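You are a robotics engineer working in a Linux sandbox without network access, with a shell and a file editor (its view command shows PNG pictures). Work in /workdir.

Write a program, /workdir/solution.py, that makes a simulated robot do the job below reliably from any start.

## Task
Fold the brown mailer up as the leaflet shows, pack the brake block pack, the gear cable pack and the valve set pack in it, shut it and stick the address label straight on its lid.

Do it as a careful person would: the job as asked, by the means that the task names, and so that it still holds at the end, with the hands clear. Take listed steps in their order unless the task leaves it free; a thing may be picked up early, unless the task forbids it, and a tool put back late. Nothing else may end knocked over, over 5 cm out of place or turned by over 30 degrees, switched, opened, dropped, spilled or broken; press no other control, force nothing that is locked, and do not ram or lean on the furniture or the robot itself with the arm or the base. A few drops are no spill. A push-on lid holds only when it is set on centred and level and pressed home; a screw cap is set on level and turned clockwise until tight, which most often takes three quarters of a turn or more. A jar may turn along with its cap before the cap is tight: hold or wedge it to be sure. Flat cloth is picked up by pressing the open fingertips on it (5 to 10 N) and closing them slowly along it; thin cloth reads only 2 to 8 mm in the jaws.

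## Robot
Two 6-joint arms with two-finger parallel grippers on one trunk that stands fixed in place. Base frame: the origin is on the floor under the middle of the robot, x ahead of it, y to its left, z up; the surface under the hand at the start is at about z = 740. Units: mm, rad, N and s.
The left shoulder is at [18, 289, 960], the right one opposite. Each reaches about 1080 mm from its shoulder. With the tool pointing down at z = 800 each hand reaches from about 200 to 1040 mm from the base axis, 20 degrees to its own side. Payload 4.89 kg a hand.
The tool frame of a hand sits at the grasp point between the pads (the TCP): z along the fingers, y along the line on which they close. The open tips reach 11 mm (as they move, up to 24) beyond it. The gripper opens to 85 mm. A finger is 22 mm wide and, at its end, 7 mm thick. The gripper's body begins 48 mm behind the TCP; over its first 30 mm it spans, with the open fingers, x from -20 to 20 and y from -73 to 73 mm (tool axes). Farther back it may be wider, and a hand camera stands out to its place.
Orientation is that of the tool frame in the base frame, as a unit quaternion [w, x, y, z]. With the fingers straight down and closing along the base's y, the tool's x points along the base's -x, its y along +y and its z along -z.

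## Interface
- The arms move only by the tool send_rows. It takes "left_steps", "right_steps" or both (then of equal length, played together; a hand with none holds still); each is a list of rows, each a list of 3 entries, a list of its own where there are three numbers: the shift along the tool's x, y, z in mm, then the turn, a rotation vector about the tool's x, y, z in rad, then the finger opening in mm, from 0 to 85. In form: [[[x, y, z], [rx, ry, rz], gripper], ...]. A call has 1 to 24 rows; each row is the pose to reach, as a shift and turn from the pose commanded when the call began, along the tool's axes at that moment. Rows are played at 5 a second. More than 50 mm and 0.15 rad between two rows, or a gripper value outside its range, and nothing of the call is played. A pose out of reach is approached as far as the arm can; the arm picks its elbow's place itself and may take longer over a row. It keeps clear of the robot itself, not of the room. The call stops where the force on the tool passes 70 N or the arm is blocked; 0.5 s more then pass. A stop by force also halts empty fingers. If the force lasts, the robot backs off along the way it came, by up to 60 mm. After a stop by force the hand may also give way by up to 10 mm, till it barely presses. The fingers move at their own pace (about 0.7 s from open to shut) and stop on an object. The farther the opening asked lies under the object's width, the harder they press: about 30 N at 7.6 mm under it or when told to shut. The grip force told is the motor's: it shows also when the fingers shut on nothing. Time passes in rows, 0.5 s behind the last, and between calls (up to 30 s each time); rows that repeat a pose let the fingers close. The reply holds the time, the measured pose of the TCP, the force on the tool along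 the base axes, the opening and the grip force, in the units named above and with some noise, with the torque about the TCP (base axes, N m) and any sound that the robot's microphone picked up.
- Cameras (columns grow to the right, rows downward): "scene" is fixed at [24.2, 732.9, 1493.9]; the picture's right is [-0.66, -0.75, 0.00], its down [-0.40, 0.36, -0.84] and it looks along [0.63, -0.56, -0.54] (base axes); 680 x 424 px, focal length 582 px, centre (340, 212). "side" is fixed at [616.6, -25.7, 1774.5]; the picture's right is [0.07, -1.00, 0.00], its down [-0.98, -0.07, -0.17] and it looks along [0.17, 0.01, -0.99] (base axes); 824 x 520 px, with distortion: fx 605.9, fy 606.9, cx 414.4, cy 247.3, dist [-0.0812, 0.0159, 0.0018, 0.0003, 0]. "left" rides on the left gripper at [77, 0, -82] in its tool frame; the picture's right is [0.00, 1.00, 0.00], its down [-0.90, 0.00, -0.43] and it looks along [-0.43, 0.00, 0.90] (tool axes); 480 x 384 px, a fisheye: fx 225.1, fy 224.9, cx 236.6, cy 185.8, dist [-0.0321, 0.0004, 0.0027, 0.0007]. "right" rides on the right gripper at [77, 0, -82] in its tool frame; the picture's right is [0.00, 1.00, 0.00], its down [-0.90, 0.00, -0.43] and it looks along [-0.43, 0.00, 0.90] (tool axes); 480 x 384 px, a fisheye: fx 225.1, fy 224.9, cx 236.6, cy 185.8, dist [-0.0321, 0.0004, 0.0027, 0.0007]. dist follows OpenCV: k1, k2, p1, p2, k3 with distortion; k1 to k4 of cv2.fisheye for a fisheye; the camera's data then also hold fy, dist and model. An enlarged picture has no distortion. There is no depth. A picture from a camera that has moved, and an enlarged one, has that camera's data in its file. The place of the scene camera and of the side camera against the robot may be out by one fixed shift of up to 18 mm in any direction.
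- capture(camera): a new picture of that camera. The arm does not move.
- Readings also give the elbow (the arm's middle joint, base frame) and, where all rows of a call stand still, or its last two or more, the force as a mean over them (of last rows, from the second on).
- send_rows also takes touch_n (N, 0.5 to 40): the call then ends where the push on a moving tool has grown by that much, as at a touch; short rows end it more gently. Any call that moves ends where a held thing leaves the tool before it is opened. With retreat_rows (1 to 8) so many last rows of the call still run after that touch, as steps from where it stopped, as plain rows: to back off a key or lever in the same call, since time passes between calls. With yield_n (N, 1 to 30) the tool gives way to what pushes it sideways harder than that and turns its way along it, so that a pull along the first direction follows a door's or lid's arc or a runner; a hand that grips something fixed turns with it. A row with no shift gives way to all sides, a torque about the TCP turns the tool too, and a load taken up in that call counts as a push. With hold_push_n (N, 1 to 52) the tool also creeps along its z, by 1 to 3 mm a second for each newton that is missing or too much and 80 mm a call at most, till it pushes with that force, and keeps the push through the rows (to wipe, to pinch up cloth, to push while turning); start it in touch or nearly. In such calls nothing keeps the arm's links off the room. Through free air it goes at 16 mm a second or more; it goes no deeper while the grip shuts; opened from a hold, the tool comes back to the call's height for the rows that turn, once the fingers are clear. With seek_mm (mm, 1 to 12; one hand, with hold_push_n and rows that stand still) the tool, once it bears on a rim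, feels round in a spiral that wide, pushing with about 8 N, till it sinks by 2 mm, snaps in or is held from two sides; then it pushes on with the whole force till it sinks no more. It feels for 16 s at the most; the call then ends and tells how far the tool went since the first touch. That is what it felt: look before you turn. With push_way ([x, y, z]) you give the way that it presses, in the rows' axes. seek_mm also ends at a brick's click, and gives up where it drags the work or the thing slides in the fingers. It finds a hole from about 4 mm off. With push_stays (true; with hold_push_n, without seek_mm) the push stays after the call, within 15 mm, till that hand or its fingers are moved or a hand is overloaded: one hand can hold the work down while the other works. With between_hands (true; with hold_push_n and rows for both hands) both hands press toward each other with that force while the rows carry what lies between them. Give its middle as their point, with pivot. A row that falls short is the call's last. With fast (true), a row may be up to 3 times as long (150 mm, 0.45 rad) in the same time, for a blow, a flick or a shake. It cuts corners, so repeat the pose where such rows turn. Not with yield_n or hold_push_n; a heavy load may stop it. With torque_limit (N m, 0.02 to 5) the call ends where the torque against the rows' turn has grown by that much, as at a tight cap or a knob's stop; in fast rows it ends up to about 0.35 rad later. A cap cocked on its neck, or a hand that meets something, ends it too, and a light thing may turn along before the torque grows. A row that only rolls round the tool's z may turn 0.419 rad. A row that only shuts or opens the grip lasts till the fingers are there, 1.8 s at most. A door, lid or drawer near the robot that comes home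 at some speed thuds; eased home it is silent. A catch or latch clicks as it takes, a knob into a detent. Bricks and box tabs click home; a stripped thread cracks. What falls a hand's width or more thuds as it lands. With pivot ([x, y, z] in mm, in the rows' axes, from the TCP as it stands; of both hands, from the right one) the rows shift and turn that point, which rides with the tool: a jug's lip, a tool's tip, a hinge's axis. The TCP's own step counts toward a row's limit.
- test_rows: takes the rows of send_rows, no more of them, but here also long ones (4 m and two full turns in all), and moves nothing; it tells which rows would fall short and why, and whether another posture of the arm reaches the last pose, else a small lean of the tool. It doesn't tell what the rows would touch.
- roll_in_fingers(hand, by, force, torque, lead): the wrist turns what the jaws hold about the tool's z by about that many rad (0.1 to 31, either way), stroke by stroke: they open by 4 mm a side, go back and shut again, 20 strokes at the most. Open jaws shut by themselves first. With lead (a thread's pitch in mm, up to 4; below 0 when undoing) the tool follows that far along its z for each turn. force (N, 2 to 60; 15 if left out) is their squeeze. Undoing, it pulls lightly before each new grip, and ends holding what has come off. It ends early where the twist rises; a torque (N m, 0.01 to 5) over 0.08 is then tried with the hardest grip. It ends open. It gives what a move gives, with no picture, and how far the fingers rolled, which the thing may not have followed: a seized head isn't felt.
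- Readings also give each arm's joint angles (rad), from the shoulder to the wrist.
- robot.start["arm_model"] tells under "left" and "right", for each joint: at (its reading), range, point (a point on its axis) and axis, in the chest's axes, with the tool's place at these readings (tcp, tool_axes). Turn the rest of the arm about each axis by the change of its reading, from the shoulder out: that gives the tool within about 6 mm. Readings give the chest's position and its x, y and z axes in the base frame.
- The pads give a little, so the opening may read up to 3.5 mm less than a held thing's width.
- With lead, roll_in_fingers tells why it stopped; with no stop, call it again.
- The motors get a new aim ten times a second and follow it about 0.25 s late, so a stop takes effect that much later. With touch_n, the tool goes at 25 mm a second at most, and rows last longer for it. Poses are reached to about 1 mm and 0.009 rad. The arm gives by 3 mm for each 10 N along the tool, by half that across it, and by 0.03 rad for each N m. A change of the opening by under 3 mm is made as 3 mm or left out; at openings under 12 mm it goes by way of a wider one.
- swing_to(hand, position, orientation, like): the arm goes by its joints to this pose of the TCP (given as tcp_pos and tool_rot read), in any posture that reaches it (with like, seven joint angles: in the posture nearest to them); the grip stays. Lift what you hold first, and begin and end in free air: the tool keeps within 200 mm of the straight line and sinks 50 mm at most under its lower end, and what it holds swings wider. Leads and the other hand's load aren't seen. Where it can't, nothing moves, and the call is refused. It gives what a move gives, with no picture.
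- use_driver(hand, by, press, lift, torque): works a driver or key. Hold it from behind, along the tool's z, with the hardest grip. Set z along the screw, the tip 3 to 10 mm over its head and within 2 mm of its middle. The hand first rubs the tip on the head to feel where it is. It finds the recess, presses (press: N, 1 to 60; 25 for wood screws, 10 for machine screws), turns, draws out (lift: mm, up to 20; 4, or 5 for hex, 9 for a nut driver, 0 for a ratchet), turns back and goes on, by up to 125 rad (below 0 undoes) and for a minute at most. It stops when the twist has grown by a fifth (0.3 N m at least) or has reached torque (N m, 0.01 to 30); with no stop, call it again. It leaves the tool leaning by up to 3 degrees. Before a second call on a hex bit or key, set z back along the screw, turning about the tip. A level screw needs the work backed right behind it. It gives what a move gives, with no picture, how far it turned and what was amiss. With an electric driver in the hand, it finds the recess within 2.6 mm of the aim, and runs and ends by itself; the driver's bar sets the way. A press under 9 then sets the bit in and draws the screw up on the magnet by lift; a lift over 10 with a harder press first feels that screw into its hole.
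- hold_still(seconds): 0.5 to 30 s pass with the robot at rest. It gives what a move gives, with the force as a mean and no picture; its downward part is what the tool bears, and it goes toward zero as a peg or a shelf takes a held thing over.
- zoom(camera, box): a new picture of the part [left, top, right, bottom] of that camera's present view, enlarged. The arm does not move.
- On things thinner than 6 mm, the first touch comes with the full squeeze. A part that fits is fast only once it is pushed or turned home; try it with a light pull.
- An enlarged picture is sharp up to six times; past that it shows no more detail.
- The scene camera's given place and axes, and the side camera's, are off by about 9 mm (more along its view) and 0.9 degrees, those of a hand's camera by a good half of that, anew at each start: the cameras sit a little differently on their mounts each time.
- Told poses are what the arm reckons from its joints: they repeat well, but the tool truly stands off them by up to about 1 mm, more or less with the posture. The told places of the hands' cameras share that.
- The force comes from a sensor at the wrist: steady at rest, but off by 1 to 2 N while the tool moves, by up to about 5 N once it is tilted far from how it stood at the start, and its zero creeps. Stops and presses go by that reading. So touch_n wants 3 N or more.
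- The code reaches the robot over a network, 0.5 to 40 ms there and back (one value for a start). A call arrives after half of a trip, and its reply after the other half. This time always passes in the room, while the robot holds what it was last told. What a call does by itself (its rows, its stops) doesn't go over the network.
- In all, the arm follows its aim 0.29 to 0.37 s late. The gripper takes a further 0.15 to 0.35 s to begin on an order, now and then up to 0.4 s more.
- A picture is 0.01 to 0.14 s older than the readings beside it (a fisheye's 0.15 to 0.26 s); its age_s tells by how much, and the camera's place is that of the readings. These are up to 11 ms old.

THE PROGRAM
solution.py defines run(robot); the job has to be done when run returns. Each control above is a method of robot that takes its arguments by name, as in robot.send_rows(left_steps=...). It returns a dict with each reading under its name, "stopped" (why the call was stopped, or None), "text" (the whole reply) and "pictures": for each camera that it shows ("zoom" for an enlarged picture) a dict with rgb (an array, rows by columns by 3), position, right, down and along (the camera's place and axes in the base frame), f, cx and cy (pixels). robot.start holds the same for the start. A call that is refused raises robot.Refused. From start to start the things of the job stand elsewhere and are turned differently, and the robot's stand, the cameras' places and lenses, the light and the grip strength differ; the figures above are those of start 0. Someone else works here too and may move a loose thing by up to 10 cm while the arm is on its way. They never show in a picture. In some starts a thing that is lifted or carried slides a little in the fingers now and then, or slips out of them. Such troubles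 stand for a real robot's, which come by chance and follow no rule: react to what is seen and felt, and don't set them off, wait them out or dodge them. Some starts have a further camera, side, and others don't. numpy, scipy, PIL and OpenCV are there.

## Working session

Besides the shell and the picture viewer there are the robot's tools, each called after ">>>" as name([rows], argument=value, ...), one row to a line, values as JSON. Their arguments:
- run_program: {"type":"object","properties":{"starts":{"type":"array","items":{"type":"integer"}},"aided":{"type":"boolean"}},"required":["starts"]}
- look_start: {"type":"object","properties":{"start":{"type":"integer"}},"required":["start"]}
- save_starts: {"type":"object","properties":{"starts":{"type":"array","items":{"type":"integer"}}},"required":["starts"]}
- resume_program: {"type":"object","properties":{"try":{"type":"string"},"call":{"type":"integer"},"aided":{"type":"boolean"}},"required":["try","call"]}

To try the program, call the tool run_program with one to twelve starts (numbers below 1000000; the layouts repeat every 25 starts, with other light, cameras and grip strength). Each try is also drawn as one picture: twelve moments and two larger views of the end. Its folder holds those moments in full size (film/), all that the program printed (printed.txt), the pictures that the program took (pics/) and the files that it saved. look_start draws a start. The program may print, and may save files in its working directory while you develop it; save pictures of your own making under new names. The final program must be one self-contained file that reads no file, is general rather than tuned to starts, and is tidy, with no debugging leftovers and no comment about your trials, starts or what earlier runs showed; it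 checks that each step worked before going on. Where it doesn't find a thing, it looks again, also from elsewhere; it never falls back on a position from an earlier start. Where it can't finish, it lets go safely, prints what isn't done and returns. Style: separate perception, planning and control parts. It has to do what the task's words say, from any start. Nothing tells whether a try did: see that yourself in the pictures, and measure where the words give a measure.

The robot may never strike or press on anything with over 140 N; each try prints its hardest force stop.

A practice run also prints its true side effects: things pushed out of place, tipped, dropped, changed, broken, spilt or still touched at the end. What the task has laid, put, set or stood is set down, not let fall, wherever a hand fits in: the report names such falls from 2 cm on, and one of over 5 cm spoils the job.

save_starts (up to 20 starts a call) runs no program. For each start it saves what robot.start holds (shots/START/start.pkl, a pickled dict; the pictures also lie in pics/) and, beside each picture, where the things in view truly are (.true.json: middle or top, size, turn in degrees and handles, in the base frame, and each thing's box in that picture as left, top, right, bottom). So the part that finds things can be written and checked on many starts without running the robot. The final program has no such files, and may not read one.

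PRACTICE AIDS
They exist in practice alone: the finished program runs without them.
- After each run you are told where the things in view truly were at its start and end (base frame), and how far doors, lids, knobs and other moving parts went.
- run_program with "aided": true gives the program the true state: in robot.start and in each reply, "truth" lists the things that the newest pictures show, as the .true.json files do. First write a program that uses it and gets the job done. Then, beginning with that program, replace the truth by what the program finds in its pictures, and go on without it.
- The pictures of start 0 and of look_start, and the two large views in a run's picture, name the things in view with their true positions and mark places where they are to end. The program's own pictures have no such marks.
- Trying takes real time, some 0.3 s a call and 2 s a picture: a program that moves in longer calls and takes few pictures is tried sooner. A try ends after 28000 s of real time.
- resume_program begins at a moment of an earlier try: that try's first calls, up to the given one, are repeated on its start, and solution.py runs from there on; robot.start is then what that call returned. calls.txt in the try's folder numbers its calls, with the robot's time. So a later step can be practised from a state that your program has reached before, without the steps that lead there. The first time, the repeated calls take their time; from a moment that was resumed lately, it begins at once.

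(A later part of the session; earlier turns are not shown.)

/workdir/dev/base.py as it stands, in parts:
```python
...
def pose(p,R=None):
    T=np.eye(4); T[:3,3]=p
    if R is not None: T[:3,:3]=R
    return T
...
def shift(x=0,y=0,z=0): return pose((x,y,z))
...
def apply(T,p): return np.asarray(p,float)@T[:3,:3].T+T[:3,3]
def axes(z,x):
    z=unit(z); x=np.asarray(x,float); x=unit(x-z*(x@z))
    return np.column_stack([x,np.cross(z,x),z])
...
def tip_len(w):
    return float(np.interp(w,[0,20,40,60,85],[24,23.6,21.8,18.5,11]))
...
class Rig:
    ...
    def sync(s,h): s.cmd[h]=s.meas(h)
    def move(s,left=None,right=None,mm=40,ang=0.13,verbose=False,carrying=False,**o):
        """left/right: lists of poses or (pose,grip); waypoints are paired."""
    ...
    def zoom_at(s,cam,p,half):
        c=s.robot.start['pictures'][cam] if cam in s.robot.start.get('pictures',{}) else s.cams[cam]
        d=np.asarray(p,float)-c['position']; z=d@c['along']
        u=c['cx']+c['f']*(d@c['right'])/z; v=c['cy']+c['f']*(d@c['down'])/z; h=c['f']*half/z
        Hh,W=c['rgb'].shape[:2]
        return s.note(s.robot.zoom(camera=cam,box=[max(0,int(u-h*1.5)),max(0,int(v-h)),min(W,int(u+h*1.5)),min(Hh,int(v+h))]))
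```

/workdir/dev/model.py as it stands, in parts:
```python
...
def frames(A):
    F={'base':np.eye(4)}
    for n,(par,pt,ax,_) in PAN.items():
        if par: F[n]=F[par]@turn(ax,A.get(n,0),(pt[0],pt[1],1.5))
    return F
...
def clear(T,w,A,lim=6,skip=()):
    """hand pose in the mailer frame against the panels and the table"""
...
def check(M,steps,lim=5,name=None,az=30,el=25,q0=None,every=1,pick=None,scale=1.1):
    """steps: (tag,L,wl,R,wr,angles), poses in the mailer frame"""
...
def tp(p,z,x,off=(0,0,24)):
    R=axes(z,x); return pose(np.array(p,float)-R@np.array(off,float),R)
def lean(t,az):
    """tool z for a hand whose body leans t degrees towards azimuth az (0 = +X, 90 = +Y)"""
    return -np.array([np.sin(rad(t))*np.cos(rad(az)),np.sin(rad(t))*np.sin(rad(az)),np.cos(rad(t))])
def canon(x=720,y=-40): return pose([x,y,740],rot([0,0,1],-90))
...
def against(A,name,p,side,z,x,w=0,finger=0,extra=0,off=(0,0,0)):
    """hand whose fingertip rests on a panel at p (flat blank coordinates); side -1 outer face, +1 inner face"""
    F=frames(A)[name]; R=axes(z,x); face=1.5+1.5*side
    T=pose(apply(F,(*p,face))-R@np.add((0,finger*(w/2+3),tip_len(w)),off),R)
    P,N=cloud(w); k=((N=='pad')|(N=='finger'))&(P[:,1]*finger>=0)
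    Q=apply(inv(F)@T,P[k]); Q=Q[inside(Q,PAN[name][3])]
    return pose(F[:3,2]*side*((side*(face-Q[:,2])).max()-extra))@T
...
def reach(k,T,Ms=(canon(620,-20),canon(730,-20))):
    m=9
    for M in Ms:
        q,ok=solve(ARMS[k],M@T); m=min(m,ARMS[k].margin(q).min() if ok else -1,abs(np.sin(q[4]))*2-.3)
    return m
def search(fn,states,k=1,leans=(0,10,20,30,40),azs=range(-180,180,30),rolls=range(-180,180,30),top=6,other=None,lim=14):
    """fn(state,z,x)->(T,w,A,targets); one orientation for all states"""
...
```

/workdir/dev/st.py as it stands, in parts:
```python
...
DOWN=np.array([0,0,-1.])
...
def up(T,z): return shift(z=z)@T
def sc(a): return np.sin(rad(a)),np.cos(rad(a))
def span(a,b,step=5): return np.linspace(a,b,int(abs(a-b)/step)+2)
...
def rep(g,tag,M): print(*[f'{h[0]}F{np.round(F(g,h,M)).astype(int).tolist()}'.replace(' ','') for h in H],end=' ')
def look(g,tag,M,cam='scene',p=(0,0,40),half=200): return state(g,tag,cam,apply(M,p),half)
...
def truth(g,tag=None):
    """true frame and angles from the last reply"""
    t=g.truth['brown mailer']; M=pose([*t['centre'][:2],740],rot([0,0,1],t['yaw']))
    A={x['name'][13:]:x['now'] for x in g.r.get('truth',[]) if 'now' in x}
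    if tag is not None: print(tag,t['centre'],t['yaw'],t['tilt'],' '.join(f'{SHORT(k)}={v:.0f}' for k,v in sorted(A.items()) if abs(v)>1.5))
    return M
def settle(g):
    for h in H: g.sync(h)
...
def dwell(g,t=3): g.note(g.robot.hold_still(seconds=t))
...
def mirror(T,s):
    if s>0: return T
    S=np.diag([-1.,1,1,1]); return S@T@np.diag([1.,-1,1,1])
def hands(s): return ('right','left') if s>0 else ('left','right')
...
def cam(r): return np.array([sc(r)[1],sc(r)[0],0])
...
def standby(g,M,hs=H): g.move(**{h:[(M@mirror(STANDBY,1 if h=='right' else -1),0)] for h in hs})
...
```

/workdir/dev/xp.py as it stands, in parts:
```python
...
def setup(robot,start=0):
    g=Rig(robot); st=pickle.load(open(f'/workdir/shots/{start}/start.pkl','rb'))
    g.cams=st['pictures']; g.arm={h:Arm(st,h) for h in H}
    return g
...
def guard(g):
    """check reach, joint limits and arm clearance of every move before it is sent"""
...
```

View /workdir/pics/t.png

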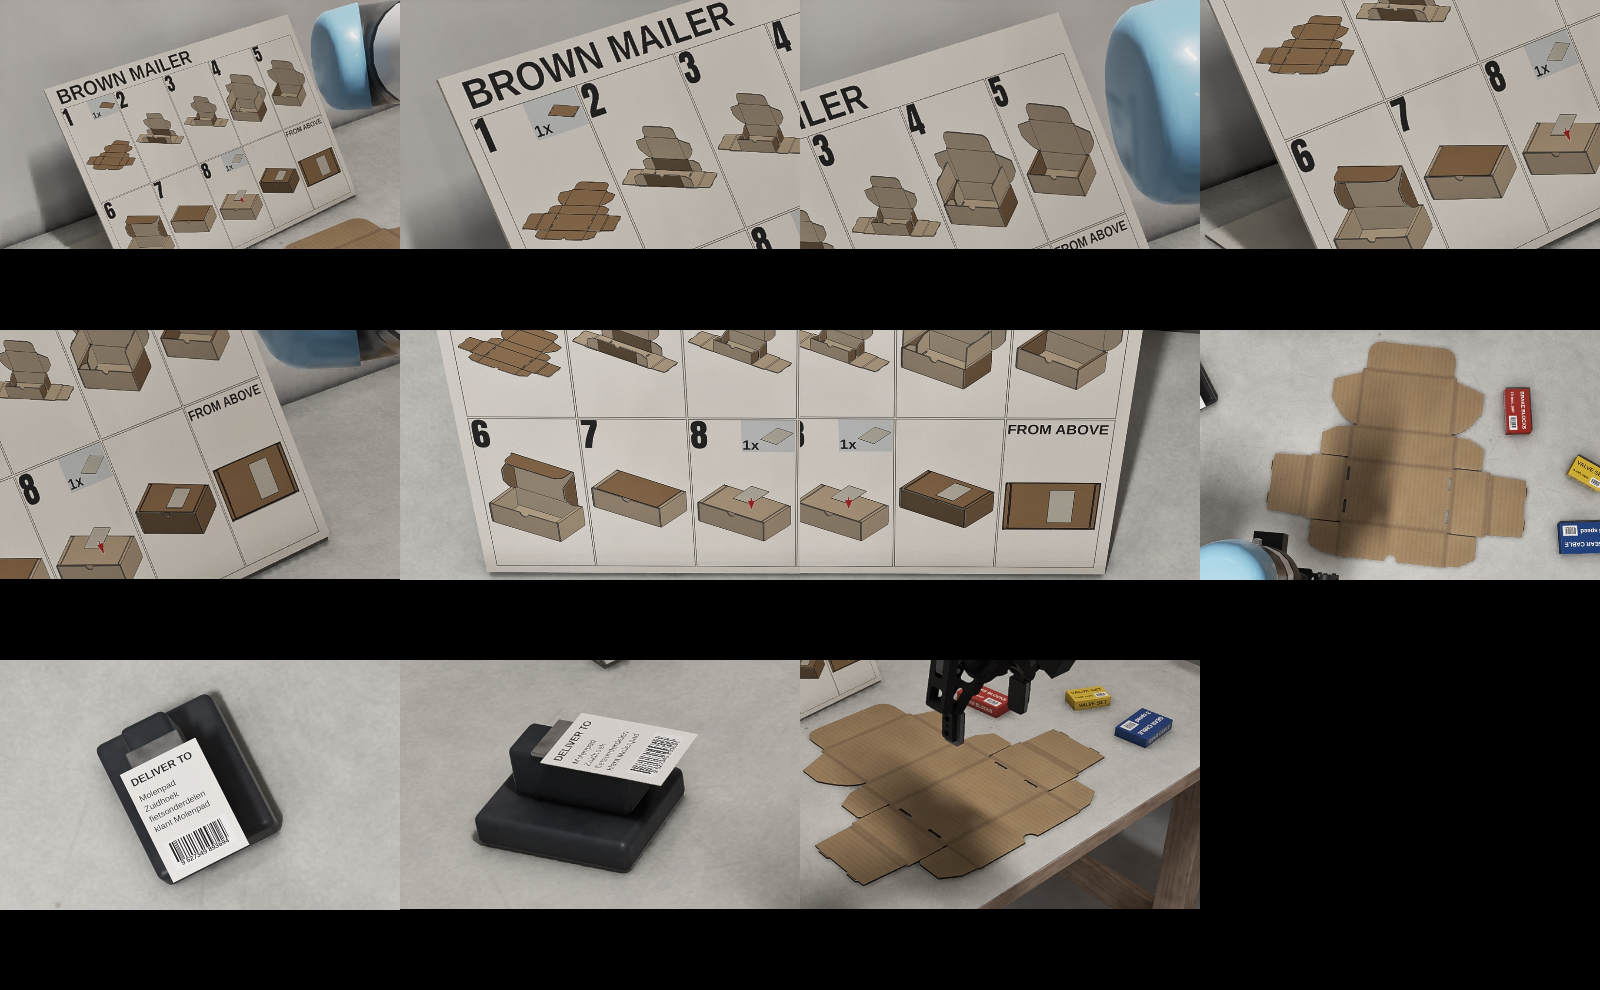

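```bash
cd /workdir/dev; python3 - <<'E'
import json
print({(json.load(open(f'/workdir/shots/{i}/pics/000_side.true.json'))['things'][0]['foot_top_z'][0]) for i in range(25)})
for i in range(25):
    T={}
    for c in('side','scene'):
        for t in json.load(open(f'/workdir/shots/{i}/pics/000_{c}.true.json'))['things']: T[t['name']]=t
    print(i,*[f"{n.split()[0][:5]}({T[n]['centre'][0]:.0f},{T[n]['centre'][1]:.0f},{T[n]['yaw']:.0f})" if n in T else n+'?' for n in('brown mailer','brake block pack','gear cable pack','valve set pack','address label')])
E
cat >> st.py <<'E'
# ---- packs
BOX={'front wall':90,'back wall':90,'lid':-21,**{f'{s} {n}':90 for s in('left','right') for n in('front ear','back ear','outer wall','wall top','inner wall')}}
PACKS={'gear cable pack':((75,52,16),-45,-12),'valve set pack':((60,36,17),52,12),'brake block pack':((78,42,18),7.5,0)}
DEEP=8.5
def stow(n,pitch=0):
    """tool pose (mailer frame) that sets the pack down"""
    (l,w,h),X,t=PACKS[n]
    R=rot((0,1,0),-t)@axes(lean(pitch,-90),(0,-1,0)); z=3.5+h-DEEP+w/2*abs(sc(t)[0]) if t else 21.5
    return pose(np.array([X-(h-DEEP)*sc(t)[0],6,z])-R[:,2]*tip_len(w),R)
E
cat > t1.py <<'E'
from st import *
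for n in PACKS:
    w=PACKS[n][0][1]
    for p in(0,20):
        print(n,p,model.clear(stow(n,p),w+8,BOX,12),model.clear(up(stow(n,p),40),w+8,BOX,12))
E
python3 t1.py
```

```text
{740.0}
0 brown(746,-34,-92) brake(907,-231,-174) gear(697,-347,96) valve(807,-354,-116) addre(879,333,-57)
1 brown(717,28,-91) brake(856,-219,-95) gear(743,-317,106) valve(935,-322,75) addre(708,331,-59)
2 brown(797,-63,-118) brake(892,-415,-70) gear(793,-434,-41) valve(761,-323,-52) addre(806,297,-120)
3 brown(724,15,-62) brake(864,-201,42) gear(732,-262,-80) valve(851,-382,-29) addre(833,302,-65)
4 brown(861,42,68) brake(702,-214,13) gear(958,-191,10) valve(895,-363,-85) addre(885,369,-71)
5 brown(709,27,-100) brake(703,-271,-157) gear(833,-318,-115) valve(857,-177,-11) addre(660,330,-100)
6 brown(697,26,-86) brake(763,-378,19) gear(801,-207,67) valve(665,-258,-179) addre(896,270,-64)
7 brown(741,47,-101) brake(1019,-172,82) gear(835,-184,175) valve(828,-316,113) addre(877,320,-129)
8 brown(735,-37,-104) brake(689,-361,-155) gear(864,-335,116) valve(925,-244,-152) addre(757,385,-116)
9 brown(823,-62,43) brake(675,-411,109) gear(856,-453,120) valve(779,-285,165) addre(783,275,-90)
10 brown(730,-56,-85) brake(826,-310,62) gear(671,-332,121) valve(762,-469,-23) addre(905,188,-90)
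11 brown(704,-12,-100) brake(746,-355,-107) gear(893,-333,-37) valve(802,-233,27) addre(769,255,-95)
12 brown(869,8,67) brake(756,-323,-103) gear(922,-305,122) valve(1005,-124,116) addre(781,348,-98)
13 brown(682,117,-87) brake(671,-225,115) gear(762,-349,-130) valve(811,-87,10) addre(875,415,-82)
14 brown(720,-95,-100) brake(905,-358,39) gear(952,-487,58) valve(734,-410,91) addre(898,200,-115)
15 brown(755,-42,-94) brake(650,-278,-14) gear(863,-274,5) valve(729,-391,-80) addre(680,295,-69)
16 brown(739,-6,-90) brake(760,-255,16) gear(895,-358,79) valve(885,-227,-135) addre(871,358,-109)
17 brown(783,23,-147) brake(931,-325,-176) gear(734,-380,166) valve(780,-265,-53) addre(799,341,-109)
18 brown(762,-54,-121) brake(895,-462,28) gear(726,-404,96) valve(791,-340,87) addre(951,307,-121)
19 brown(743,77,-128) brake(679,-308,-13) gear(876,-356,35) valve(816,-226,134) addre(916,318,-74)
20 brown(784,73,-54) brake(661,-267,153) gear(684,-160,-34) valve(779,-324,-94) addre(761,355,-68)
21 brown(846,-23,52) brake(832,-356,-159) gear(1007,-366,-83) valve(941,-217,74) addre(772,363,-124)
22 brown(763,-85,-86) brake(918,-394,-87) gear(790,-357,-85) valve(704,-407,-41) addre(873,215,-72)
23 brown(738,-36,-116) brake(809,-323,-60) gear(664,-326,-128) valve(897,-327,-171) addre(872,230,-67)
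24 brown(867,99,60) brake(691,-293,-72) gear(873,-259,9) valve(790,-182,-12) addre(942,380,-99)
gear cable pack 0 {'pad/base': 7.0, 'pad/left back ear': 9.1, 'finger/left back ear': 5.8, 'pad/left front ear': 9.1, 'finger/left front ear': 6.3, 'knuckle/left outer wall': 9.9, 'finger/left outer wall': 9.2, 'knuckle/left wall top': 5.9, 'finger/left wall top': 8.1, 'knuckle/left inner wall': 6.5, 'pad/left inner wall': 5.7, 'finger/left inner wall': 2.4} {'pad/left wall top': 8.0, 'finger/left wall top': 11.7, 'pad/left inner wall': 7.6}
gear cable pack 20 {'pad/base': 3.2, 'finger/base': 9.6, 'pad/left back ear': 9.0, 'finger/left back ear': 5.8, 'knuckle/left front ear': 7.2, 'pad/left front ear': 8.3, 'finger/left front ear': 5.1, 'knuckle/left outer wall': 2.9, 'pad/left outer wall': 11.7, 'finger/left outer wall': 8.5, 'knuckle/left wall top': -0.0, 'finger/left wall top': 8.1, 'knuckle/left inner wall': 0.4, 'pad/left inner wall': 4.9, 'finger/left inner wall': 1.7} {'pad/left outer wall': 11.8, 'pad/left wall top': 6.4, 'finger/left wall top': 8.7, 'pad/left inner wall': 5.1, 'finger/left inner wall': 9.6}
valve set pack 0 {'pad/base': 7.7, 'pad/right back ear': 10.1, 'finger/right back ear': 6.7, 'pad/right front ear': 10.1, 'finger/right front ear': 7.2, 'knuckle/right outer wall': 8.2, 'finger/right outer wall': 10.1, 'knuckle/right wall top': 4.2, 'finger/right wall top': 9.5, 'knuckle/right inner wall': 4.7, 'pad/right inner wall': 6.7, 'finger/right inner wall': 3.3} {'pad/right wall top': 8.3, 'finger/right wall top': 9.8, 'pad/right inner wall': 7.1, 'finger/right inner wall': 10.4}
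valve set pack 20 {'pad/base': 4.0, 'finger/base': 10.3, 'pad/right back ear': 10.0, 'finger/right back ear': 6.8, 'knuckle/right front ear': 5.5, 'pad/right front ear': 9.3, 'finger/right front ear': 6.0, 'knuckle/right outer wall': 1.2, 'finger/right outer wall': 9.4, 'knuckle/right wall top': -1.5, 'finger/right wall top': 9.5, 'knuckle/right inner wall': -0.5, 'pad/right inner wall': 5.9, 'finger/right inner wall': 2.6} {'pad/right wall top': 7.4, 'finger/right wall top': 7.2, 'pad/right inner wall': 5.9, 'finger/right inner wall': 7.5}
brake block pack 0 {} {}
brake block pack 20 {} {}
```

```bash
cd /workdir/dev; python3 - <<'E'
s=open('st.py').read()
s=s[:s.index("PACKS={")]
s+='''PACKS={'gear cable pack':((75,52,16),-12,-19),'valve set pack':((60,36,17),22,34),'brake block pack':((78,42,18),7.5,None)}
DEEP=8.5
def slide_back(g,M,G):
    settle(g); T=model.tp((90,0,42),DOWN,cam(-90))
    g.move(right=[(M@up(T,70),40),M@T]); g.move(right=[(None,0)]); print(g.r['right_grip_width'])
    g.move(right=[G@T],mm=15); g.move(right=[(None,40)]); g.sync('right'); g.move(right=[G@up(T,110)]); return truth(g,'slid')
def pack(g,M,n):
    (l,w,h),X,face=PACKS[n]; g.zoom_at('side',(800,-300,750),200); t=g.truth[n]; c=cam(t['yaw']); c=-c if c[0]>0 else c
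    G=model.tp((*t['centre'][:2],740+h-DEEP),DOWN,c,(0,0,tip_len(w)))
    g.move(right=[(up(G,150),w+22),up(G,30)]); g.move(right=[G],mm=15); g.move(right=[(None,w-7)]); print(g.r['right_grip_width'],g.r['right_finger_force'])
    P=M@model.tp((X,6,3.5+h-DEEP if face else 21.5),DOWN,cam(-90),(0,0,tip_len(w)))
    g.move(right=[up(G,130)],carrying=True); dwell(g,1); print(g.r['right_contact_force'])
    g.move(right=[up(P,130),up(P,30)],carrying=True); g.move(right=[P],mm=10,carrying=True); g.move(right=[(None,w+6)]); g.sync('right')
    if face:
        s=np.sign(face); Q=lambda x,z:M@model.tp((x,6,z),DOWN,cam(-90))
        g.move(right=[up(P,22),(Q(X-s*(w/2+12),30),0)]); g.move(right=[Q(X-s*(w/2+12),13),Q(face-s*7,13),Q(face-s*12,13)],mm=10)
    g.move(right=[up(g.cmd['right'],130)]); t=g.truth[n]; print(n,t['centre'],t['yaw'])
'''
open('st.py','w').write(s)
E
cd ..; cat > solution.py <<'E'
import sys,os,time
sys.path.insert(0,'/workdir/dev')
from st import *
def run(robot):
    g=guard(setup(robot)); M=model.canon(634,-14)
    M,_=look(g,'look',M,'side',half=150)
    M=slide_back(g,M,model.canon(662,-14))
    for n in PACKS: pack(g,M,n)
    standby(g,M)
    look(g,'look',M,'side',half=150)
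    for n in PACKS: print(n,apply(inv(truth(g)),g.truth[n]['centre']),g.truth[n]['yaw'])
E
```

```text
(no output)
```

>>> resume_program(try="041_start0", call=140, aided=true)

```text
start 0: the program ran to its end; ended at 451 s after 42 calls; force stops 0; side effects: order cable on the floor; order valves on the floor; picture: runs/042_start0/film.png
truly, at the start (base frame, mm): brown mailer middle [746.0, -34.0, 741.0], turned -92.0 degrees; brake block pack middle [907.0, -231.0, 749.0], turned -174.0 degrees; brown mailer inside top [750.0, -35.0, 743.0], turned -92.0 degrees; gear cable pack middle [697.0, -347.0, 748.0], turned 96.0 degrees; valve set pack middle [807.0, -354.0, 748.0], turned -116.0 degrees; address label middle [879.0, 333.0, 800.0], turned -57.0 degrees; brown mailer left front ear middle [668.0, 82.0, 741.0], turned to -0.0 degrees (shut 90.0, open 0.0); brown mailer front wall middle [663.0, -32.0, 741.0], turned to 0.0 degrees (shut 90.0, open 0.0); brown mailer left outer wall middle [750.0, 89.0, 741.0], turned to -0.0 degrees (shut 90.0, open 0.0); brown mailer left wall top middle [751.0, 121.0, 741.0], turned to 0.0 degrees (shut 90.0, open 0.0); brown mailer left inner wall middle [752.0, 154.0, 741.0], turned to 0.0 degrees (shut 90.0, open 0.0); brown mailer left back ear middle [832.0, 77.0, 741.0], turned to 0.0 degrees (shut 90.0, open 0.0); brown mailer right front ear middle [660.0, -145.0, 741.0], turned to -0.0 degrees (shut 90.0, open 0.0); brown mailer back wall middle [830.0, -37.0, 741.0], turned to -0.0 degrees (shut 90.0, open 0.0); brown mailer right outer wall middle [742.0, -157.0, 741.0], turned to -0.0 degrees (shut 90.0, open 0.0); brown mailer right inner wall middle [740.0, -222.0, 741.0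], turned to 0.0 degrees (shut 90.0, open 0.0)
truly, at the end (base frame, mm): brown mailer middle [585.0, 46.0, 80.0], turned -96.0 degrees; brake block pack middle [669.0, -21.0, 749.0], turned -179.0 degrees; brown mailer inside top [582.0, 46.0, 82.0], turned -96.0 degrees; gear cable pack middle [496.0, 33.0, 8.0], turned 1.0 degrees; valve set pack middle [516.0, -54.0, 8.0], turned 6.0 degrees; address label middle [879.0, 333.0, 800.0], turned -57.0 degrees; label stand middle [906.0, 350.0, 770.0], turned -57.0 degrees
truly, parts that move: brown mailer left front ear turns from 90 (shut) to 0 (open) degrees: -0 at the start, -0 to 90 on the way, 89.5 at the end; brown mailer front wall turns from 90 (shut) to 0 (open) degrees: 0 at the start, 0 to 92.6 on the way, 89.3 at the end; brown mailer left outer wall turns from 90 (shut) to 0 (open) degrees: -0 at the start, -0 to 90.4 on the way, 89.5 at the end; brown mailer left wall top turns from 90 (shut) to 0 (open) degrees: 0 at the start, -0.6 to 98.7 on the way, 84.7 at the end; brown mailer left inner wall turns from 90 (shut) to 0 (open) degrees: 0 at the start, 0 to 109.5 on the way, 94.6 at the end; brown mailer left back ear turns from 90 (shut) to 0 (open) degrees: 0 at the start, 0 to 90 on the way, 89.5 at the end; brown mailer right front ear turns from 90 (shut) to 0 (open) degrees: -0 at the start, -0 to 90.1 on the way, 89.5 at the end; brown mailer back wall turns from 90 (shut) to 0 (open) degrees: -0 at the start, -0 to 92.3 on the way, 89.2 at the end
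look [([634.0, -14.0, 741.0], -91.0, 0)] {'right wall top': 86.8, 'left wall top': 84.7, 'right outer wall': 89.5, 'right front ear': 89.5, 'left front ear': 89.5, 'right inner wall': 92.5, 'left outer wall': 89.5, 'left inner wall': 94.6}
9.7
slid [664.0, -14.0, 741.0] -90.0 0 lwt=85 lid=-21 rbe=90 rfe=90 riw=94 row=90 rwt=86
51.9 23.6
[0.8, 0.1, -1.0]
gear cable pack [670.0, 28.0, 751.0] -180.0
36.0 23.3
[0.4, 0.0, -0.2]
   STOP: stopped in row 3 (right hand): the held thing left the tool; the comma
valve set pack [668.0, -64.0, 751.0] 180.0
42.0 23.1
[0.7, -0.6, -1.2]
    ['heard: thud, thud, thud, thud']
brake block pack [669.0, -21.0, 749.0] -179.0
look [([585.0, 46.0, 80.0], -96.0, 129)] {}
gear cable pack [  22.2  -87.2 -732. ] 1.0
valve set pack [ 106.7  -58.2 -732. ] 6.0
brake block pack [57.9 90.5  9. ] -179.0
```

View /workdir/runs/042_start0/film.png

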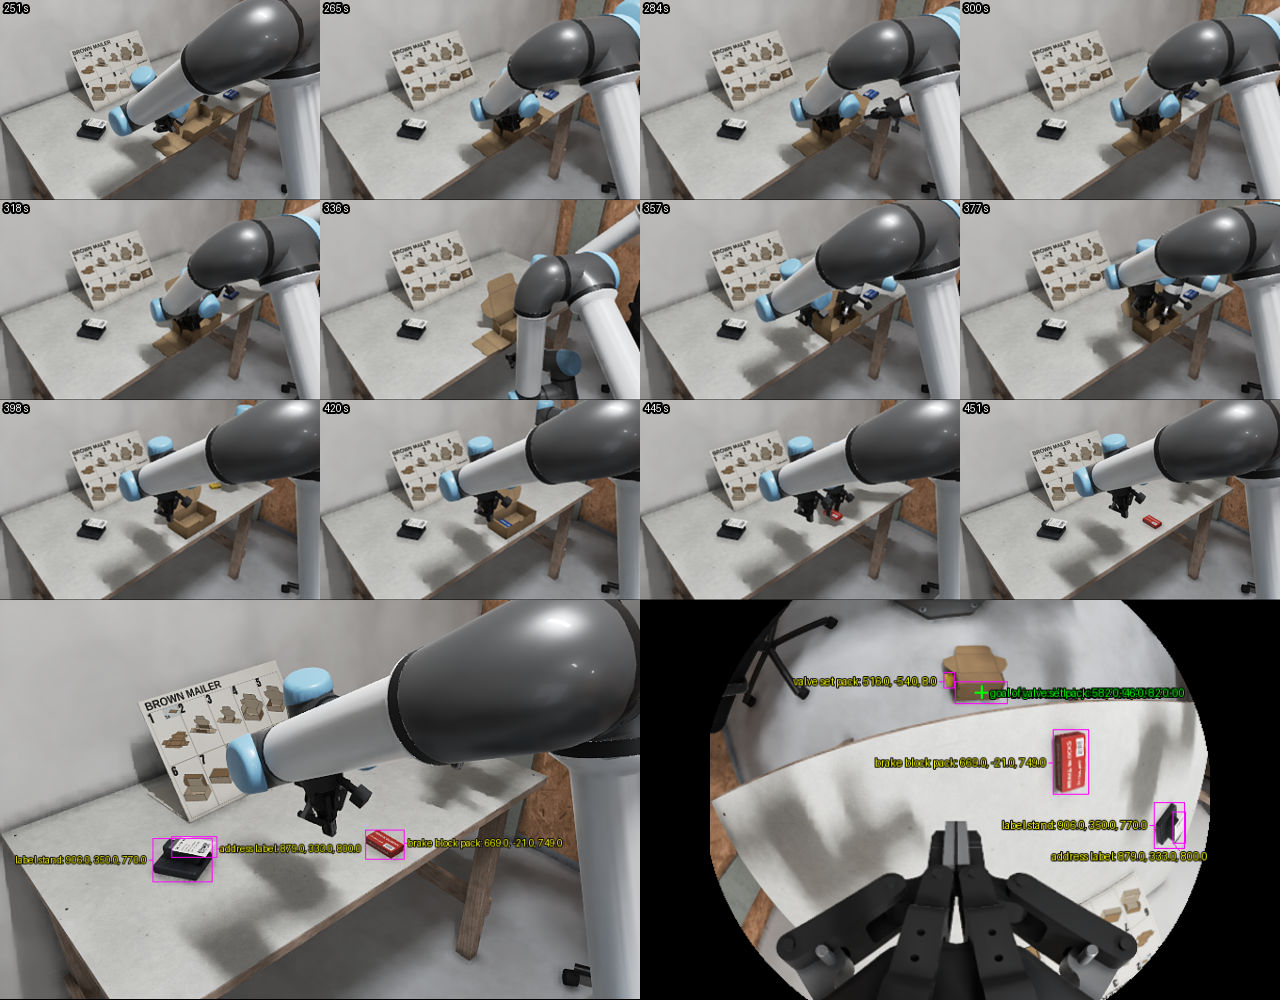

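```bash
cd /workdir; tail -43 runs/042_start0/calls.txt | tr '\n' ';'
```

```text
140 380.8 s zoom;141 380.8 s zoom;142 382.8 s send_rows;143 384.2 s send_rows;144 385.4 s send_rows;145 386.6 s send_rows;146 388.0 s send_rows;147 388.1 s zoom;148 391.8 s send_rows;149 392.9 s send_rows;150 394.8 s send_rows;151 396.3 s send_rows;152 397.8 s hold_still;153 402.0 s send_rows;154 403.3 s send_rows;155 404.6 s send_rows;156 406.5 s send_rows;157 408.7 s send_rows;158 410.4 s send_rows;159 410.4 s zoom;160 413.7 s send_rows;161 414.8 s send_rows;162 416.9 s send_rows;163 418.4 s send_rows;164 419.9 s hold_still;165 423.5 s send_rows;166 425.4 s send_rows;167 426.6 s send_rows;168 428.5 s send_rows;169 430.7 s send_rows;170 432.4 s send_rows;171 432.4 s zoom;172 435.3 s send_rows;173 436.4 s send_rows;174 438.5 s send_rows;175 440.0 s send_rows;176 441.5 s hold_still;177 444.8 s send_rows;178 446.2 s send_rows;179 447.4 s send_rows;180 449.1 s send_rows;181 450.8 s send_rows;182 450.8 s zoom;
```

```bash
cd /workdir/dev; python3 - <<'E'
s=open('st.py').read()
s=s.replace("g.move(right=[(up(G,150),w+22),up(G,30)]);","g.move(right=[up(g.cmd['right'],1010-g.cmd['right'][2,3]),(up(G,235),w+22),up(G,30)]);")
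s=s.replace("g.move(right=[up(P,130),up(P,30)],carrying=True)","g.move(right=[up(G,235),up(P,235),up(P,30)],carrying=True)")
open('st.py','w').write(s)
E
cd ..; cat > solution.py <<'E'
import sys,os,time
sys.path.insert(0,'/workdir/dev')
from st import *
def run(robot):
    g=guard(setup(robot)); M=model.canon(664,-14); g.grip['right']=0
    pack(g,M,'brake block pack')
    standby(g,M)
    look(g,'look',M,'side',half=150)
    for n in PACKS: print(n,apply(inv(truth(g)),g.truth[n]['centre']),g.truth[n]['yaw'])
E
```

```text
(no output)
```

>>> resume_program(try="042_start0", call=170, aided=true)

```text
start 0: the program ran to its end; ended at 453 s after 12 calls; force stops 0; side effects: none; picture: runs/043_start0/film.png
truly, at the start (base frame, mm): brown mailer middle [746.0, -34.0, 741.0], turned -92.0 degrees; brake block pack middle [907.0, -231.0, 749.0], turned -174.0 degrees; brown mailer inside top [750.0, -35.0, 743.0], turned -92.0 degrees; gear cable pack middle [697.0, -347.0, 748.0], turned 96.0 degrees; valve set pack middle [807.0, -354.0, 748.0], turned -116.0 degrees; address label middle [879.0, 333.0, 800.0], turned -57.0 degrees; brown mailer left front ear middle [668.0, 82.0, 741.0], turned to -0.0 degrees (shut 90.0, open 0.0); brown mailer front wall middle [663.0, -32.0, 741.0], turned to 0.0 degrees (shut 90.0, open 0.0); brown mailer left outer wall middle [750.0, 89.0, 741.0], turned to -0.0 degrees (shut 90.0, open 0.0); brown mailer left wall top middle [751.0, 121.0, 741.0], turned to 0.0 degrees (shut 90.0, open 0.0); brown mailer left inner wall middle [752.0, 154.0, 741.0], turned to 0.0 degrees (shut 90.0, open 0.0); brown mailer left back ear middle [832.0, 77.0, 741.0], turned to 0.0 degrees (shut 90.0,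 open 0.0); brown mailer right front ear middle [660.0, -145.0, 741.0], turned to -0.0 degrees (shut 90.0, open 0.0); brown mailer back wall middle [830.0, -37.0, 741.0], turned to -0.0 degrees (shut 90.0, open 0.0); brown mailer right outer wall middle [742.0, -157.0, 741.0], turned to -0.0 degrees (shut 90.0, open 0.0); brown mailer right inner wall middle [740.0, -222.0, 741.0], turned to 0.0 degrees (shut 90.0, open 0.0)
truly, at the end (base frame, mm): brown mailer middle [663.0, -7.0, 741.0], turned -89.0 degrees; brake block pack middle [670.0, -21.0, 752.0], turned -179.0 degrees; brown mailer inside top [667.0, -7.0, 743.0], turned -89.0 degrees; gear cable pack middle [669.0, 32.0, 751.0], turned -179.0 degrees; valve set pack middle [667.0, -70.0, 751.0], turned 179.0 degrees; address label middle [879.0, 333.0, 800.0], turned -57.0 degrees; brown mailer left lid wing middle [735.0, 98.0, 850.0], turned to 0.1 degrees (shut 90.0, open 0.0); brown mailer left wall top middle [661.0, 83.0, 801.0], turned to 84.7 degrees (shut 90.0, open 0.0); brown mailer right lid wing middle [740.0, -109.0, 850.0], turned to 0.6 degrees (shut 90.0, open 0.0); brown mailer right wall top middle [665.0, -98.0, 801.0], turned to 85.6 degrees (shut 90.0, open 0.0); brown mailer left outer wall middle [661.0, 86.0, 771.0], turned to 89.5 degrees (shut 90.0, open 0.0); brown mailer left front ear middle [630.0, 82.0, 770.0], turned to 89.5 degrees (shut 90.0, open 0.0); brown mailer left inner wall middle [661.0, 79.0, 772.0], turned to 94.6 degrees (shut 90.0, open 0.0); brown mailer right front ear middle [635.0, -98.0, 770.0], turned to 89.5 degrees (shut 90.0, open 0.0); brown mailer right outer wall middle [665.0, -101.0, 771.0], turned to 89.5 degrees (shut 90.0, open 0.0);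 brown mailer left back ear middle [692.0, 84.0, 770.0], turned to 89.5 degrees (shut 90.0, open 0.0)
truly, parts that move: brown mailer left front ear turns from 90 (shut) to 0 (open) degrees: -0 at the start, -0 to 89.5 on the way, 89.5 at the end; brown mailer front wall turns from 90 (shut) to 0 (open) degrees: 0 at the start, 0 to 89.2 on the way, 89.2 at the end; brown mailer left outer wall turns from 90 (shut) to 0 (open) degrees: -0 at the start, -0 to 89.5 on the way, 89.5 at the end; brown mailer left wall top turns from 90 (shut) to 0 (open) degrees: 0 at the start, 0 to 84.7 on the way, 84.7 at the end; brown mailer left inner wall turns from 90 (shut) to 0 (open) degrees: 0 at the start, 0 to 94.6 on the way, 94.6 at the end; brown mailer left back ear turns from 90 (shut) to 0 (open) degrees: 0 at the start, 0 to 89.5 on the way, 89.5 at the end; brown mailer right front ear turns from 90 (shut) to 0 (open) degrees: -0 at the start, -0 to 89.5 on the way, 89.5 at the end; brown mailer back wall turns from 90 (shut) to 0 (open) degrees: -0 at the start, -0 to 89.1 on the way, 89.1 at the end
42.0 23.5
[0.8, -0.1, -0.6]
brake block pack [670.0, -21.0, 752.0] -179.0
look [([663.0, -7.0, 741.0], -89.0, 0)] {'left wall top': 84.7, 'right lid wing': 0.6, 'right wall top': 85.6, 'left outer wall': 89.5, 'left front ear': 89.5, 'left inner wall': 94.6, 'right front ear': 89.5, 'right outer wall': 89.5, 'left back ear': 89.5}
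gear cable pack [-38.9   6.7  11. ] -179.0
valve set pack [63.1  2.9 11. ] 179.0
brake block pack [14.1  6.8 12. ] -179.0
```

```bash
cd /workdir/dev; python3 - <<'E'
s=open('st.py').read()
s=s[:s.index("PACKS={")]
s+='''PACKS={'gear cable pack':((75,52,16),-44,-12),'valve set pack':((60,36,17),51,12),'brake block pack':((78,42,18),7.5,0)}
DEEP=8.5
def stow(n,pitch=0):
    """tool pose (mailer frame) that sets the pack down"""
    (l,w,h),X,t=PACKS[n]
    R=rot((0,1,0),-t)@axes(lean(pitch,-90),(0,-1,0)); z=4+h-DEEP+w/2*abs(sc(t)[0]) if t else 21.5
    return pose(np.array([X-(h-DEEP)*sc(t)[0],6,z])-R[:,2]*tip_len(w),R)
def slide_back(g,M,G):
    settle(g); T=model.tp((90,0,42),DOWN,cam(-90))
    g.move(right=[(M@up(T,70),40),M@T]); g.move(right=[(None,0)]); print(g.r['right_grip_width'])
    g.move(right=[G@T],mm=15); g.move(right=[(None,40)]); g.sync('right'); g.move(right=[G@up(T,110)]); return truth(g,'slid')
def pack(g,M,n):
    (l,w,h),X,tilt=PACKS[n]; g.zoom_at('side',(800,-300,750),200); t=g.truth[n]; c=cam(t['yaw']); c=-c if c[0]>0 else c
    G=model.tp((*t['centre'][:2],740+h-DEEP),DOWN,c,(0,0,tip_len(w)))
    g.move(right=[up(g.cmd['right'],1010-g.cmd['right'][2,3]),(up(G,235),w+22),up(G,30)]); g.move(right=[G],mm=15); g.move(right=[(None,w-7)])
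    P=M@stow(n); B=M@shift(x=-np.sign(tilt)*12,z=55)@stow(n)
    g.move(right=[up(G,235),up(B,180),B],carrying=True); g.move(right=[P],mm=10,carrying=True); g.move(right=[(None,w+5)]); g.sync('right')
    g.move(right=[B,up(B,80)],mm=25); t=g.truth[n]; print(n,apply(inv(truth(g,'')),t['centre']),t['yaw'])
# ---- lid
def on_lid(A,X,Y,t=0,name='lid',camx=-1):
    """jaws across the lid or the tuck, coming over the tuck's edge"""
    return model.frames(A)[name]@model.tp((X,Y,1.5),(sc(t)[0],-sc(t)[1],0),(camx,0,0))
'''
open('st.py','w').write(s)
E
cat > t1.py <<'E'
from st import *
A0={**BOX,'lid':0}
Ms=(model.canon(650,-20),model.canon(762,-20))
for lid in(0,-10,-21):
  for t in(0,15,30):
    print(lid,t,[round(model.reach(0,on_lid({**A0,'lid':lid},10,207,t),[model.canon(x,-20)]),2) for x in(650,700,730,762)])
L=on_lid(A0,10,207,8); print(model.clear(L,3,A0,8))
def fn(a,z,x):
    A={**A0,'right lid wing':a}; return against(A,'right lid wing',(82.2+38,170),-1,z,x),0,A,['right lid wing']
for S in((-5,30,60),(60,90,120),(120,140,162)):
    print(S); model.search(fn,S,leans=(20,35,50,65),azs=range(-90,61,15),other=(L,3),top=8)
E
python3 t1.py
```

```text
0 0 [np.float64(1.04), np.float64(0.82), np.float64(0.66), np.float64(0.43)]
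0 15 [np.float64(1.22), np.float64(1.03), np.float64(0.89), np.float64(0.73)]
0 30 [np.float64(1.29), np.float64(1.19), np.float64(1.07), np.float64(0.92)]
-10 0 [np.float64(0.73), np.float64(0.38), -1, -1]
-10 15 [np.float64(0.97), np.float64(0.71), np.float64(0.51), np.float64(0.1)]
-10 30 [np.float64(1.16), np.float64(0.94), np.float64(0.78), np.float64(0.58)]
-21 0 [-1, -1, -1, -1]
-21 15 [np.float64(0.6), -1, -1, -1]
-21 30 [np.float64(0.87), np.float64(0.57), np.float64(0.26), -1]
{'finger/lid': 6.5, 'pad/lid': 0.5, 'finger/tuck flap': 6.5, 'palm/tuck flap': 5.2, 'pad/tuck flap': 0.5, 'knuckle/tuck flap': 0.5}
(-5, 30, 60)
  lean 35 az 30 cam -180: (14, '') reach 0.85 gap 40
  lean 35 az 30 cam -150: (14, '') reach 0.84 gap 43
  lean 35 az 30 cam -120: (14, '') reach 0.84 gap 73
  lean 35 az 30 cam -90: (14, '') reach 0.85 gap 68
  lean 35 az 30 cam -60: (14, '') reach 0.84 gap 66
  lean 35 az 30 cam -30: (14, '') reach 0.84 gap 78
  lean 35 az 30 cam 0: (14, '') reach 0.85 gap 77
  lean 35 az 30 cam 30: (14, '') reach 0.85 gap 75
(60, 90, 120)
  lean 35 az -45 cam 0: (14, '') reach 0.78 gap 58
  lean 35 az -30 cam -180: (14, '') reach 0.83 gap 40
  lean 35 az -30 cam -150: (14, '') reach 0.83 gap 53
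  lean 35 az -30 cam -120: (14, '') reach 0.83 gap 45
  lean 35 az -30 cam -90: (14, '') reach 0.83 gap 48
  lean 35 az -30 cam -60: (14, '') reach 0.83 gap 57
  lean 35 az -30 cam -30: (14, '') reach 0.83 gap 58
  lean 35 az -30 cam 0: (14, '') reach 0.83 gap 60
(120, 140, 162)
  lean 50 az -90 cam -180: (14, '') reach 0.76 gap 19
  lean 50 az -90 cam 0: (14, '') reach 0.76 gap 19
  lean 65 az -90 cam -180: (14, '') reach 0.76 gap 32
  lean 65 az -90 cam 0: (14, '') reach 0.76 gap 32
  lean 65 az -90 cam -30: (13.9, 'pad/lid@162') reach 0.77 gap 35
  lean 65 az -90 cam 150: (13.9, 'pad/lid@162') reach 0.77 gap 35
  lean 50 az -90 cam -30: (13.3, 'pad/lid@162') reach 0.76 gap 30
  lean 50 az -90 cam 150: (13.3, 'pad/lid@162') reach 0.76 gap 19
```

```bash
cd /workdir/dev; cat >> st.py <<'E'
A0={**BOX,'lid':0}
def top_grip(lid=0): return on_lid({**BOX,'lid':lid},10,209,12)
WALL_GRIP=model.tp((90,-22,40),lean(30,-90),cam(-90))
def right_lid(g,M,far=25):
    settle(g); W=M@WALL_GRIP; C=M@shift(y=28)@top_grip()
    g.move(right=[(up(W,90),40),W],left=[(up(g.cmd['left'],C[2,3]+90-g.cmd['left'][2,3]),85),up(C,90)]); g.move(right=[(None,0)],left=[C],mm=20)
    g.move(left=[(M@top_grip(),4)],mm=5); g.move(left=[(None,0)]); rep(g,0,M); truth(g,'pinched')
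    g.move(left=[M@top_grip(a) for a in span(0,far,4)]); dwell(g); rep(g,0,M); truth(g,far)
    g.move(left=[M@top_grip(a) for a in span(far,0,4)]); rep(g,0,M); truth(g,0)
    g.move(right=[(None,40)]); g.sync('right'); g.move(right=[up(W,70),(M@model.tp((200,-30,130),lean(30,0),cam(-80)),0)]); return truth(g,'free')
def flap(a,extra=0):
    z=lean(np.interp(a,[90,160],[40,56]),np.interp(a,[-5,90,160],[20,-30,-72]))
    return against({**A0,'right lid wing':a},'right lid wing',(82.2+37,170),-1,z,cam(np.interp(a,[0,160],[-70,-10])),extra=extra)
def lid_wing(g,M,s,top=160):
    w,o=hands(s); P=lambda T:M@mirror(T,s); S=shift(y=12)@flap(-10)
    g.move(**{w:[(P(shift(x=70)@S),0),P(S)]})
    for a,b in((-10,45),(45,90),(90,130),(130,top)):
        g.move(**{w:[P(flap(x)) for x in span(a,b,8)]},mm=12); rep(g,0,M); truth(g,b)
    dwell(g); rep(g,0,M); truth(g,'dwell')
    g.move(**{w:[P(flap(x)) for x in span(top,75,12)]+[P(shift(x=70)@flap(75))]},mm=25); truth(g,'rest')
E
cat > t1.py <<'E'
from st import *
L=top_grip()
for x in(650,762):
    M=model.canon(x,-20)
    model.check(M,[(a,L,3,flap(a),0,{**A0,'right lid wing':a}) for a in(-10,30,60,90,120,140,162)],lim=10)
    model.check(M,[('c',shift(y=28)@L,85,WALL_GRIP,10,BOX)]+[(a,top_grip(a),3,WALL_GRIP,10,{**BOX,'lid':a}) for a in(0,30)],lim=10)
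E
python3 t1.py
```

```text
-10 L m1.18(j3) w1.38 {pad/lid: 0.5, finger/lid: 6.5, pad/tuck flap: 0.5, finger/tuck flap: 6.5, palm/tuck flap: 5.0, knuckle/tuck flap: 0.5} | R m1.23(j2) w0.93 {pad/right lid wing: 0.0, finger/right lid wing: 3.6} | gap 93
30 L m1.18(j3) w1.38 {pad/lid: 0.5, finger/lid: 6.5, pad/tuck flap: 0.5, finger/tuck flap: 6.5, palm/tuck flap: 5.0, knuckle/tuck flap: 0.5} | R m1.19(j3) w0.87 {pad/right lid wing: 0.0, finger/right lid wing: 1.5} | gap 99
60 L m1.18(j3) w1.38 {pad/lid: 0.5, finger/lid: 6.5, pad/tuck flap: 0.5, finger/tuck flap: 6.5, palm/tuck flap: 5.0, knuckle/tuck flap: 0.5} | R m0.98(j3) w0.90 {pad/right lid wing: 0.4, finger/right lid wing: 0.0} | gap 87
90 L m1.18(j3) w1.38 {pad/lid: 0.5, finger/lid: 6.5, pad/tuck flap: 0.5, finger/tuck flap: 6.5, palm/tuck flap: 5.0, knuckle/tuck flap: 0.5} | R m0.86(j3) w1.00 {pad/right lid wing: 0.0, finger/right lid wing: 3.3} | gap 77
120 L m1.18(j3) w1.38 {pad/lid: 0.5, finger/lid: 6.5, pad/tuck flap: 0.5, finger/tuck flap: 6.5, palm/tuck flap: 5.0, knuckle/tuck flap: 0.5} | R m0.77(j3) w1.15 {pad/right lid wing: -0.0, finger/right lid wing: 6.7} | gap 60
140 L m1.18(j3) w1.38 {pad/lid: 0.5, finger/lid: 6.5, pad/tuck flap: 0.5, finger/tuck flap: 6.5, palm/tuck flap: 5.0, knuckle/tuck flap: 0.5} | R m0.77(j3) w1.34 {pad/right lid wing: 0.0, finger/right lid wing: 5.1} | gap 48
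162 L m1.18(j3) w1.38 {pad/lid: 0.5, finger/lid: 6.5, pad/tuck flap: 0.5, finger/tuck flap: 6.5, palm/tuck flap: 5.0, knuckle/tuck flap: 0.5} | R m0.83(j3) w1.58 {pad/right lid wing: -0.0, finger/right lid wing: 3.8} | gap 36
c L m1.08(j3) w1.37 {} | R m0.82(j3) w1.75 {pad/front wall: 5.2, finger/front wall: 8.7, knuckle/front wall: 5.1, pad/right front ear: 3.5, finger/right front ear: 9.5, knuckle/right front ear: 7.6, pad/right outer wall: 0.1, finger/right outer wall: 6.1, knuckle/right outer wall: 5.3, pad/right wall top: 1.6, finger/right wall top: 7.6, knuckle/right wall top: 4.3, pad/right inner wall: 0.1, finger/right inner wall: 6.1, knuckle/right inner wall: 5.5} | gap 83
0 L m1.18(j3) w1.38 {pad/lid: 0.5, finger/lid: 6.5, pad/tuck flap: 0.5, finger/tuck flap: 6.5, palm/tuck flap: 5.0, knuckle/tuck flap: 0.5} | R m0.82(j3) w1.75 {pad/front wall: 5.2, finger/front wall: 8.7, knuckle/front wall: 5.1, pad/right front ear: 3.5, finger/right front ear: 9.5, knuckle/right front ear: 7.6, pad/right outer wall: 0.1, finger/right outer wall: 6.1, knuckle/right outer wall: 5.3, pad/right wall top: 1.6, finger/right wall top: 7.6, knuckle/right wall top: 4.3, pad/right inner wall: 0.1, finger/right inner wall: 6.1, knuckle/right inner wall: 5.5} | gap 87
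30 L m1.10(j3) w1.61 {pad/lid: 0.5, finger/lid: 6.5, pad/tuck flap: 0.5, finger/tuck flap: 6.5, palm/tuck flap: 5.0, knuckle/tuck flap: 0.5} | R m0.82(j3) w1.75 {pad/front wall: 5.2, finger/front wall: 8.7, knuckle/front wall: 5.1, pad/right front ear: 3.5, finger/right front ear: 9.5, knuckle/right front ear: 7.6, pad/right outer wall: 0.1, finger/right outer wall: 6.1, knuckle/right outer wall: 5.3, pad/right wall top: 1.6, finger/right wall top: 7.6, knuckle/right wall top: 4.3, pad/right inner wall: 0.1, finger/right inner wall: 6.1, knuckle/right inner wall: 5.5} | gap 32
-10 L m0.68(j3) w1.37 {pad/lid: 0.5, finger/lid: 6.5, pad/tuck flap: 0.5, finger/tuck flap: 6.5, palm/tuck flap: 5.0, knuckle/tuck flap: 0.5} | R m0.79(j3) w0.93 {pad/right lid wing: 0.0, finger/right lid wing: 3.6} | gap 93
30 L m0.68(j3) w1.37 {pad/lid: 0.5, finger/lid: 6.5, pad/tuck flap: 0.5, finger/tuck flap: 6.5, palm/tuck flap: 5.0, knuckle/tuck flap: 0.5} | R m1.15(j2) w0.87 {pad/right lid wing: 0.0, finger/right lid wing: 1.5} | gap 99
60 L m0.68(j3) w1.37 {pad/lid: 0.5, finger/lid: 6.5, pad/tuck flap: 0.5, finger/tuck flap: 6.5, palm/tuck flap: 5.0, knuckle/tuck flap: 0.5} | R m1.24(j2) w0.90 {pad/right lid wing: 0.4, finger/right lid wing: 0.0} | gap 87
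90 L m0.68(j3) w1.37 {pad/lid: 0.5, finger/lid: 6.5, pad/tuck flap: 0.5, finger/tuck flap: 6.5, palm/tuck flap: 5.0, knuckle/tuck flap: 0.5} | R m1.20(j3) w1.00 {pad/right lid wing: 0.0, finger/right lid wing: 3.3} | gap 77
120 L m0.68(j3) w1.37 {pad/lid: 0.5, finger/lid: 6.5, pad/tuck flap: 0.5, finger/tuck flap: 6.5, palm/tuck flap: 5.0, knuckle/tuck flap: 0.5} | R m1.09(j3) w1.13 {pad/right lid wing: -0.0, finger/right lid wing: 6.7} | gap 60
140 L m0.68(j3) w1.37 {pad/lid: 0.5, finger/lid: 6.5, pad/tuck flap: 0.5, finger/tuck flap: 6.5, palm/tuck flap: 5.0, knuckle/tuck flap: 0.5} | R m1.08(j3) w1.31 {pad/right lid wing: 0.0, finger/right lid wing: 5.1} | gap 48
162 L m0.68(j3) w1.37 {pad/lid: 0.5, finger/lid: 6.5, pad/tuck flap: 0.5, finger/tuck flap: 6.5, palm/tuck flap: 5.0, knuckle/tuck flap: 0.5} | R m1.13(j3) w1.53 {pad/right lid wing: -0.0, finger/right lid wing: 3.8} | gap 36
c L m0.48(j3) w1.37 {} | R m1.12(j3) w1.72 {pad/front wall: 5.2, finger/front wall: 8.7, knuckle/front wall: 5.1, pad/right front ear: 3.5, finger/right front ear: 9.5, knuckle/right front ear: 7.6, pad/right outer wall: 0.1, finger/right outer wall: 6.1, knuckle/right outer wall: 5.3, pad/right wall top: 1.6, finger/right wall top: 7.6, knuckle/right wall top: 4.3, pad/right inner wall: 0.1, finger/right inner wall: 6.1, knuckle/right inner wall: 5.5} | gap 83
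0 L m0.68(j3) w1.37 {pad/lid: 0.5, finger/lid: 6.5, pad/tuck flap: 0.5, finger/tuck flap: 6.5, palm/tuck flap: 5.0, knuckle/tuck flap: 0.5} | R m1.12(j3) w1.72 {pad/front wall: 5.2, finger/front wall: 8.7, knuckle/front wall: 5.1, pad/right front ear: 3.5, finger/right front ear: 9.5, knuckle/right front ear: 7.6, pad/right outer wall: 0.1, finger/right outer wall: 6.1, knuckle/right outer wall: 5.3, pad/right wall top: 1.6, finger/right wall top: 7.6, knuckle/right wall top: 4.3, pad/right inner wall: 0.1, finger/right inner wall: 6.1, knuckle/right inner wall: 5.5} | gap 87
30 L m1.24(j2) w1.57 {pad/lid: 0.5, finger/lid: 6.5, pad/tuck flap: 0.5, finger/tuck flap: 6.5, palm/tuck flap: 5.0, knuckle/tuck flap: 0.5} | R m1.12(j3) w1.72 {pad/front wall: 5.2, finger/front wall: 8.7, knuckle/front wall: 5.1, pad/right front ear: 3.5, finger/right front ear: 9.5, knuckle/right front ear: 7.6, pad/right outer wall: 0.1, finger/right outer wall: 6.1, knuckle/right outer wall: 5.3, pad/right wall top: 1.6, finger/right wall top: 7.6, knuckle/right wall top: 4.3, pad/right inner wall: 0.1, finger/right inner wall: 6.1, knuckle/right inner wall: 5.5} | gap 32
```

```bash
cd /workdir; sed -i 's/WALL_GRIP=model.tp((90,-22,40)/WALL_GRIP=model.tp((90,-13,40)/' dev/st.py; cat > solution.py <<'E'
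import sys,os,time
sys.path.insert(0,'/workdir/dev')
from st import *
def run(robot):
    g=guard(setup(robot)); M,_=look(g,'look',model.canon(664,-14),'side',half=150)
    for n in PACKS: pack(g,M,n)
    standby(g,M)
    M,_=look(g,'look',M,'side',half=150)
    for n in PACKS: print(n,apply(inv(truth(g)),g.truth[n]['centre']),g.truth[n]['yaw'])
    look(g,'look',M,'side',p=(0,90,150),half=50)
    right_lid(g,M)
    lid_wing(g,M,1)
    g.move(left=[(None,50)]); truth(g,'let go'); g.sync('left'); g.move(left=[up(g.cmd['left'],80)]); standby(g,M,['left'])
    look(g,'look',M,'side',half=150)
E
```

```text
(no output)
```

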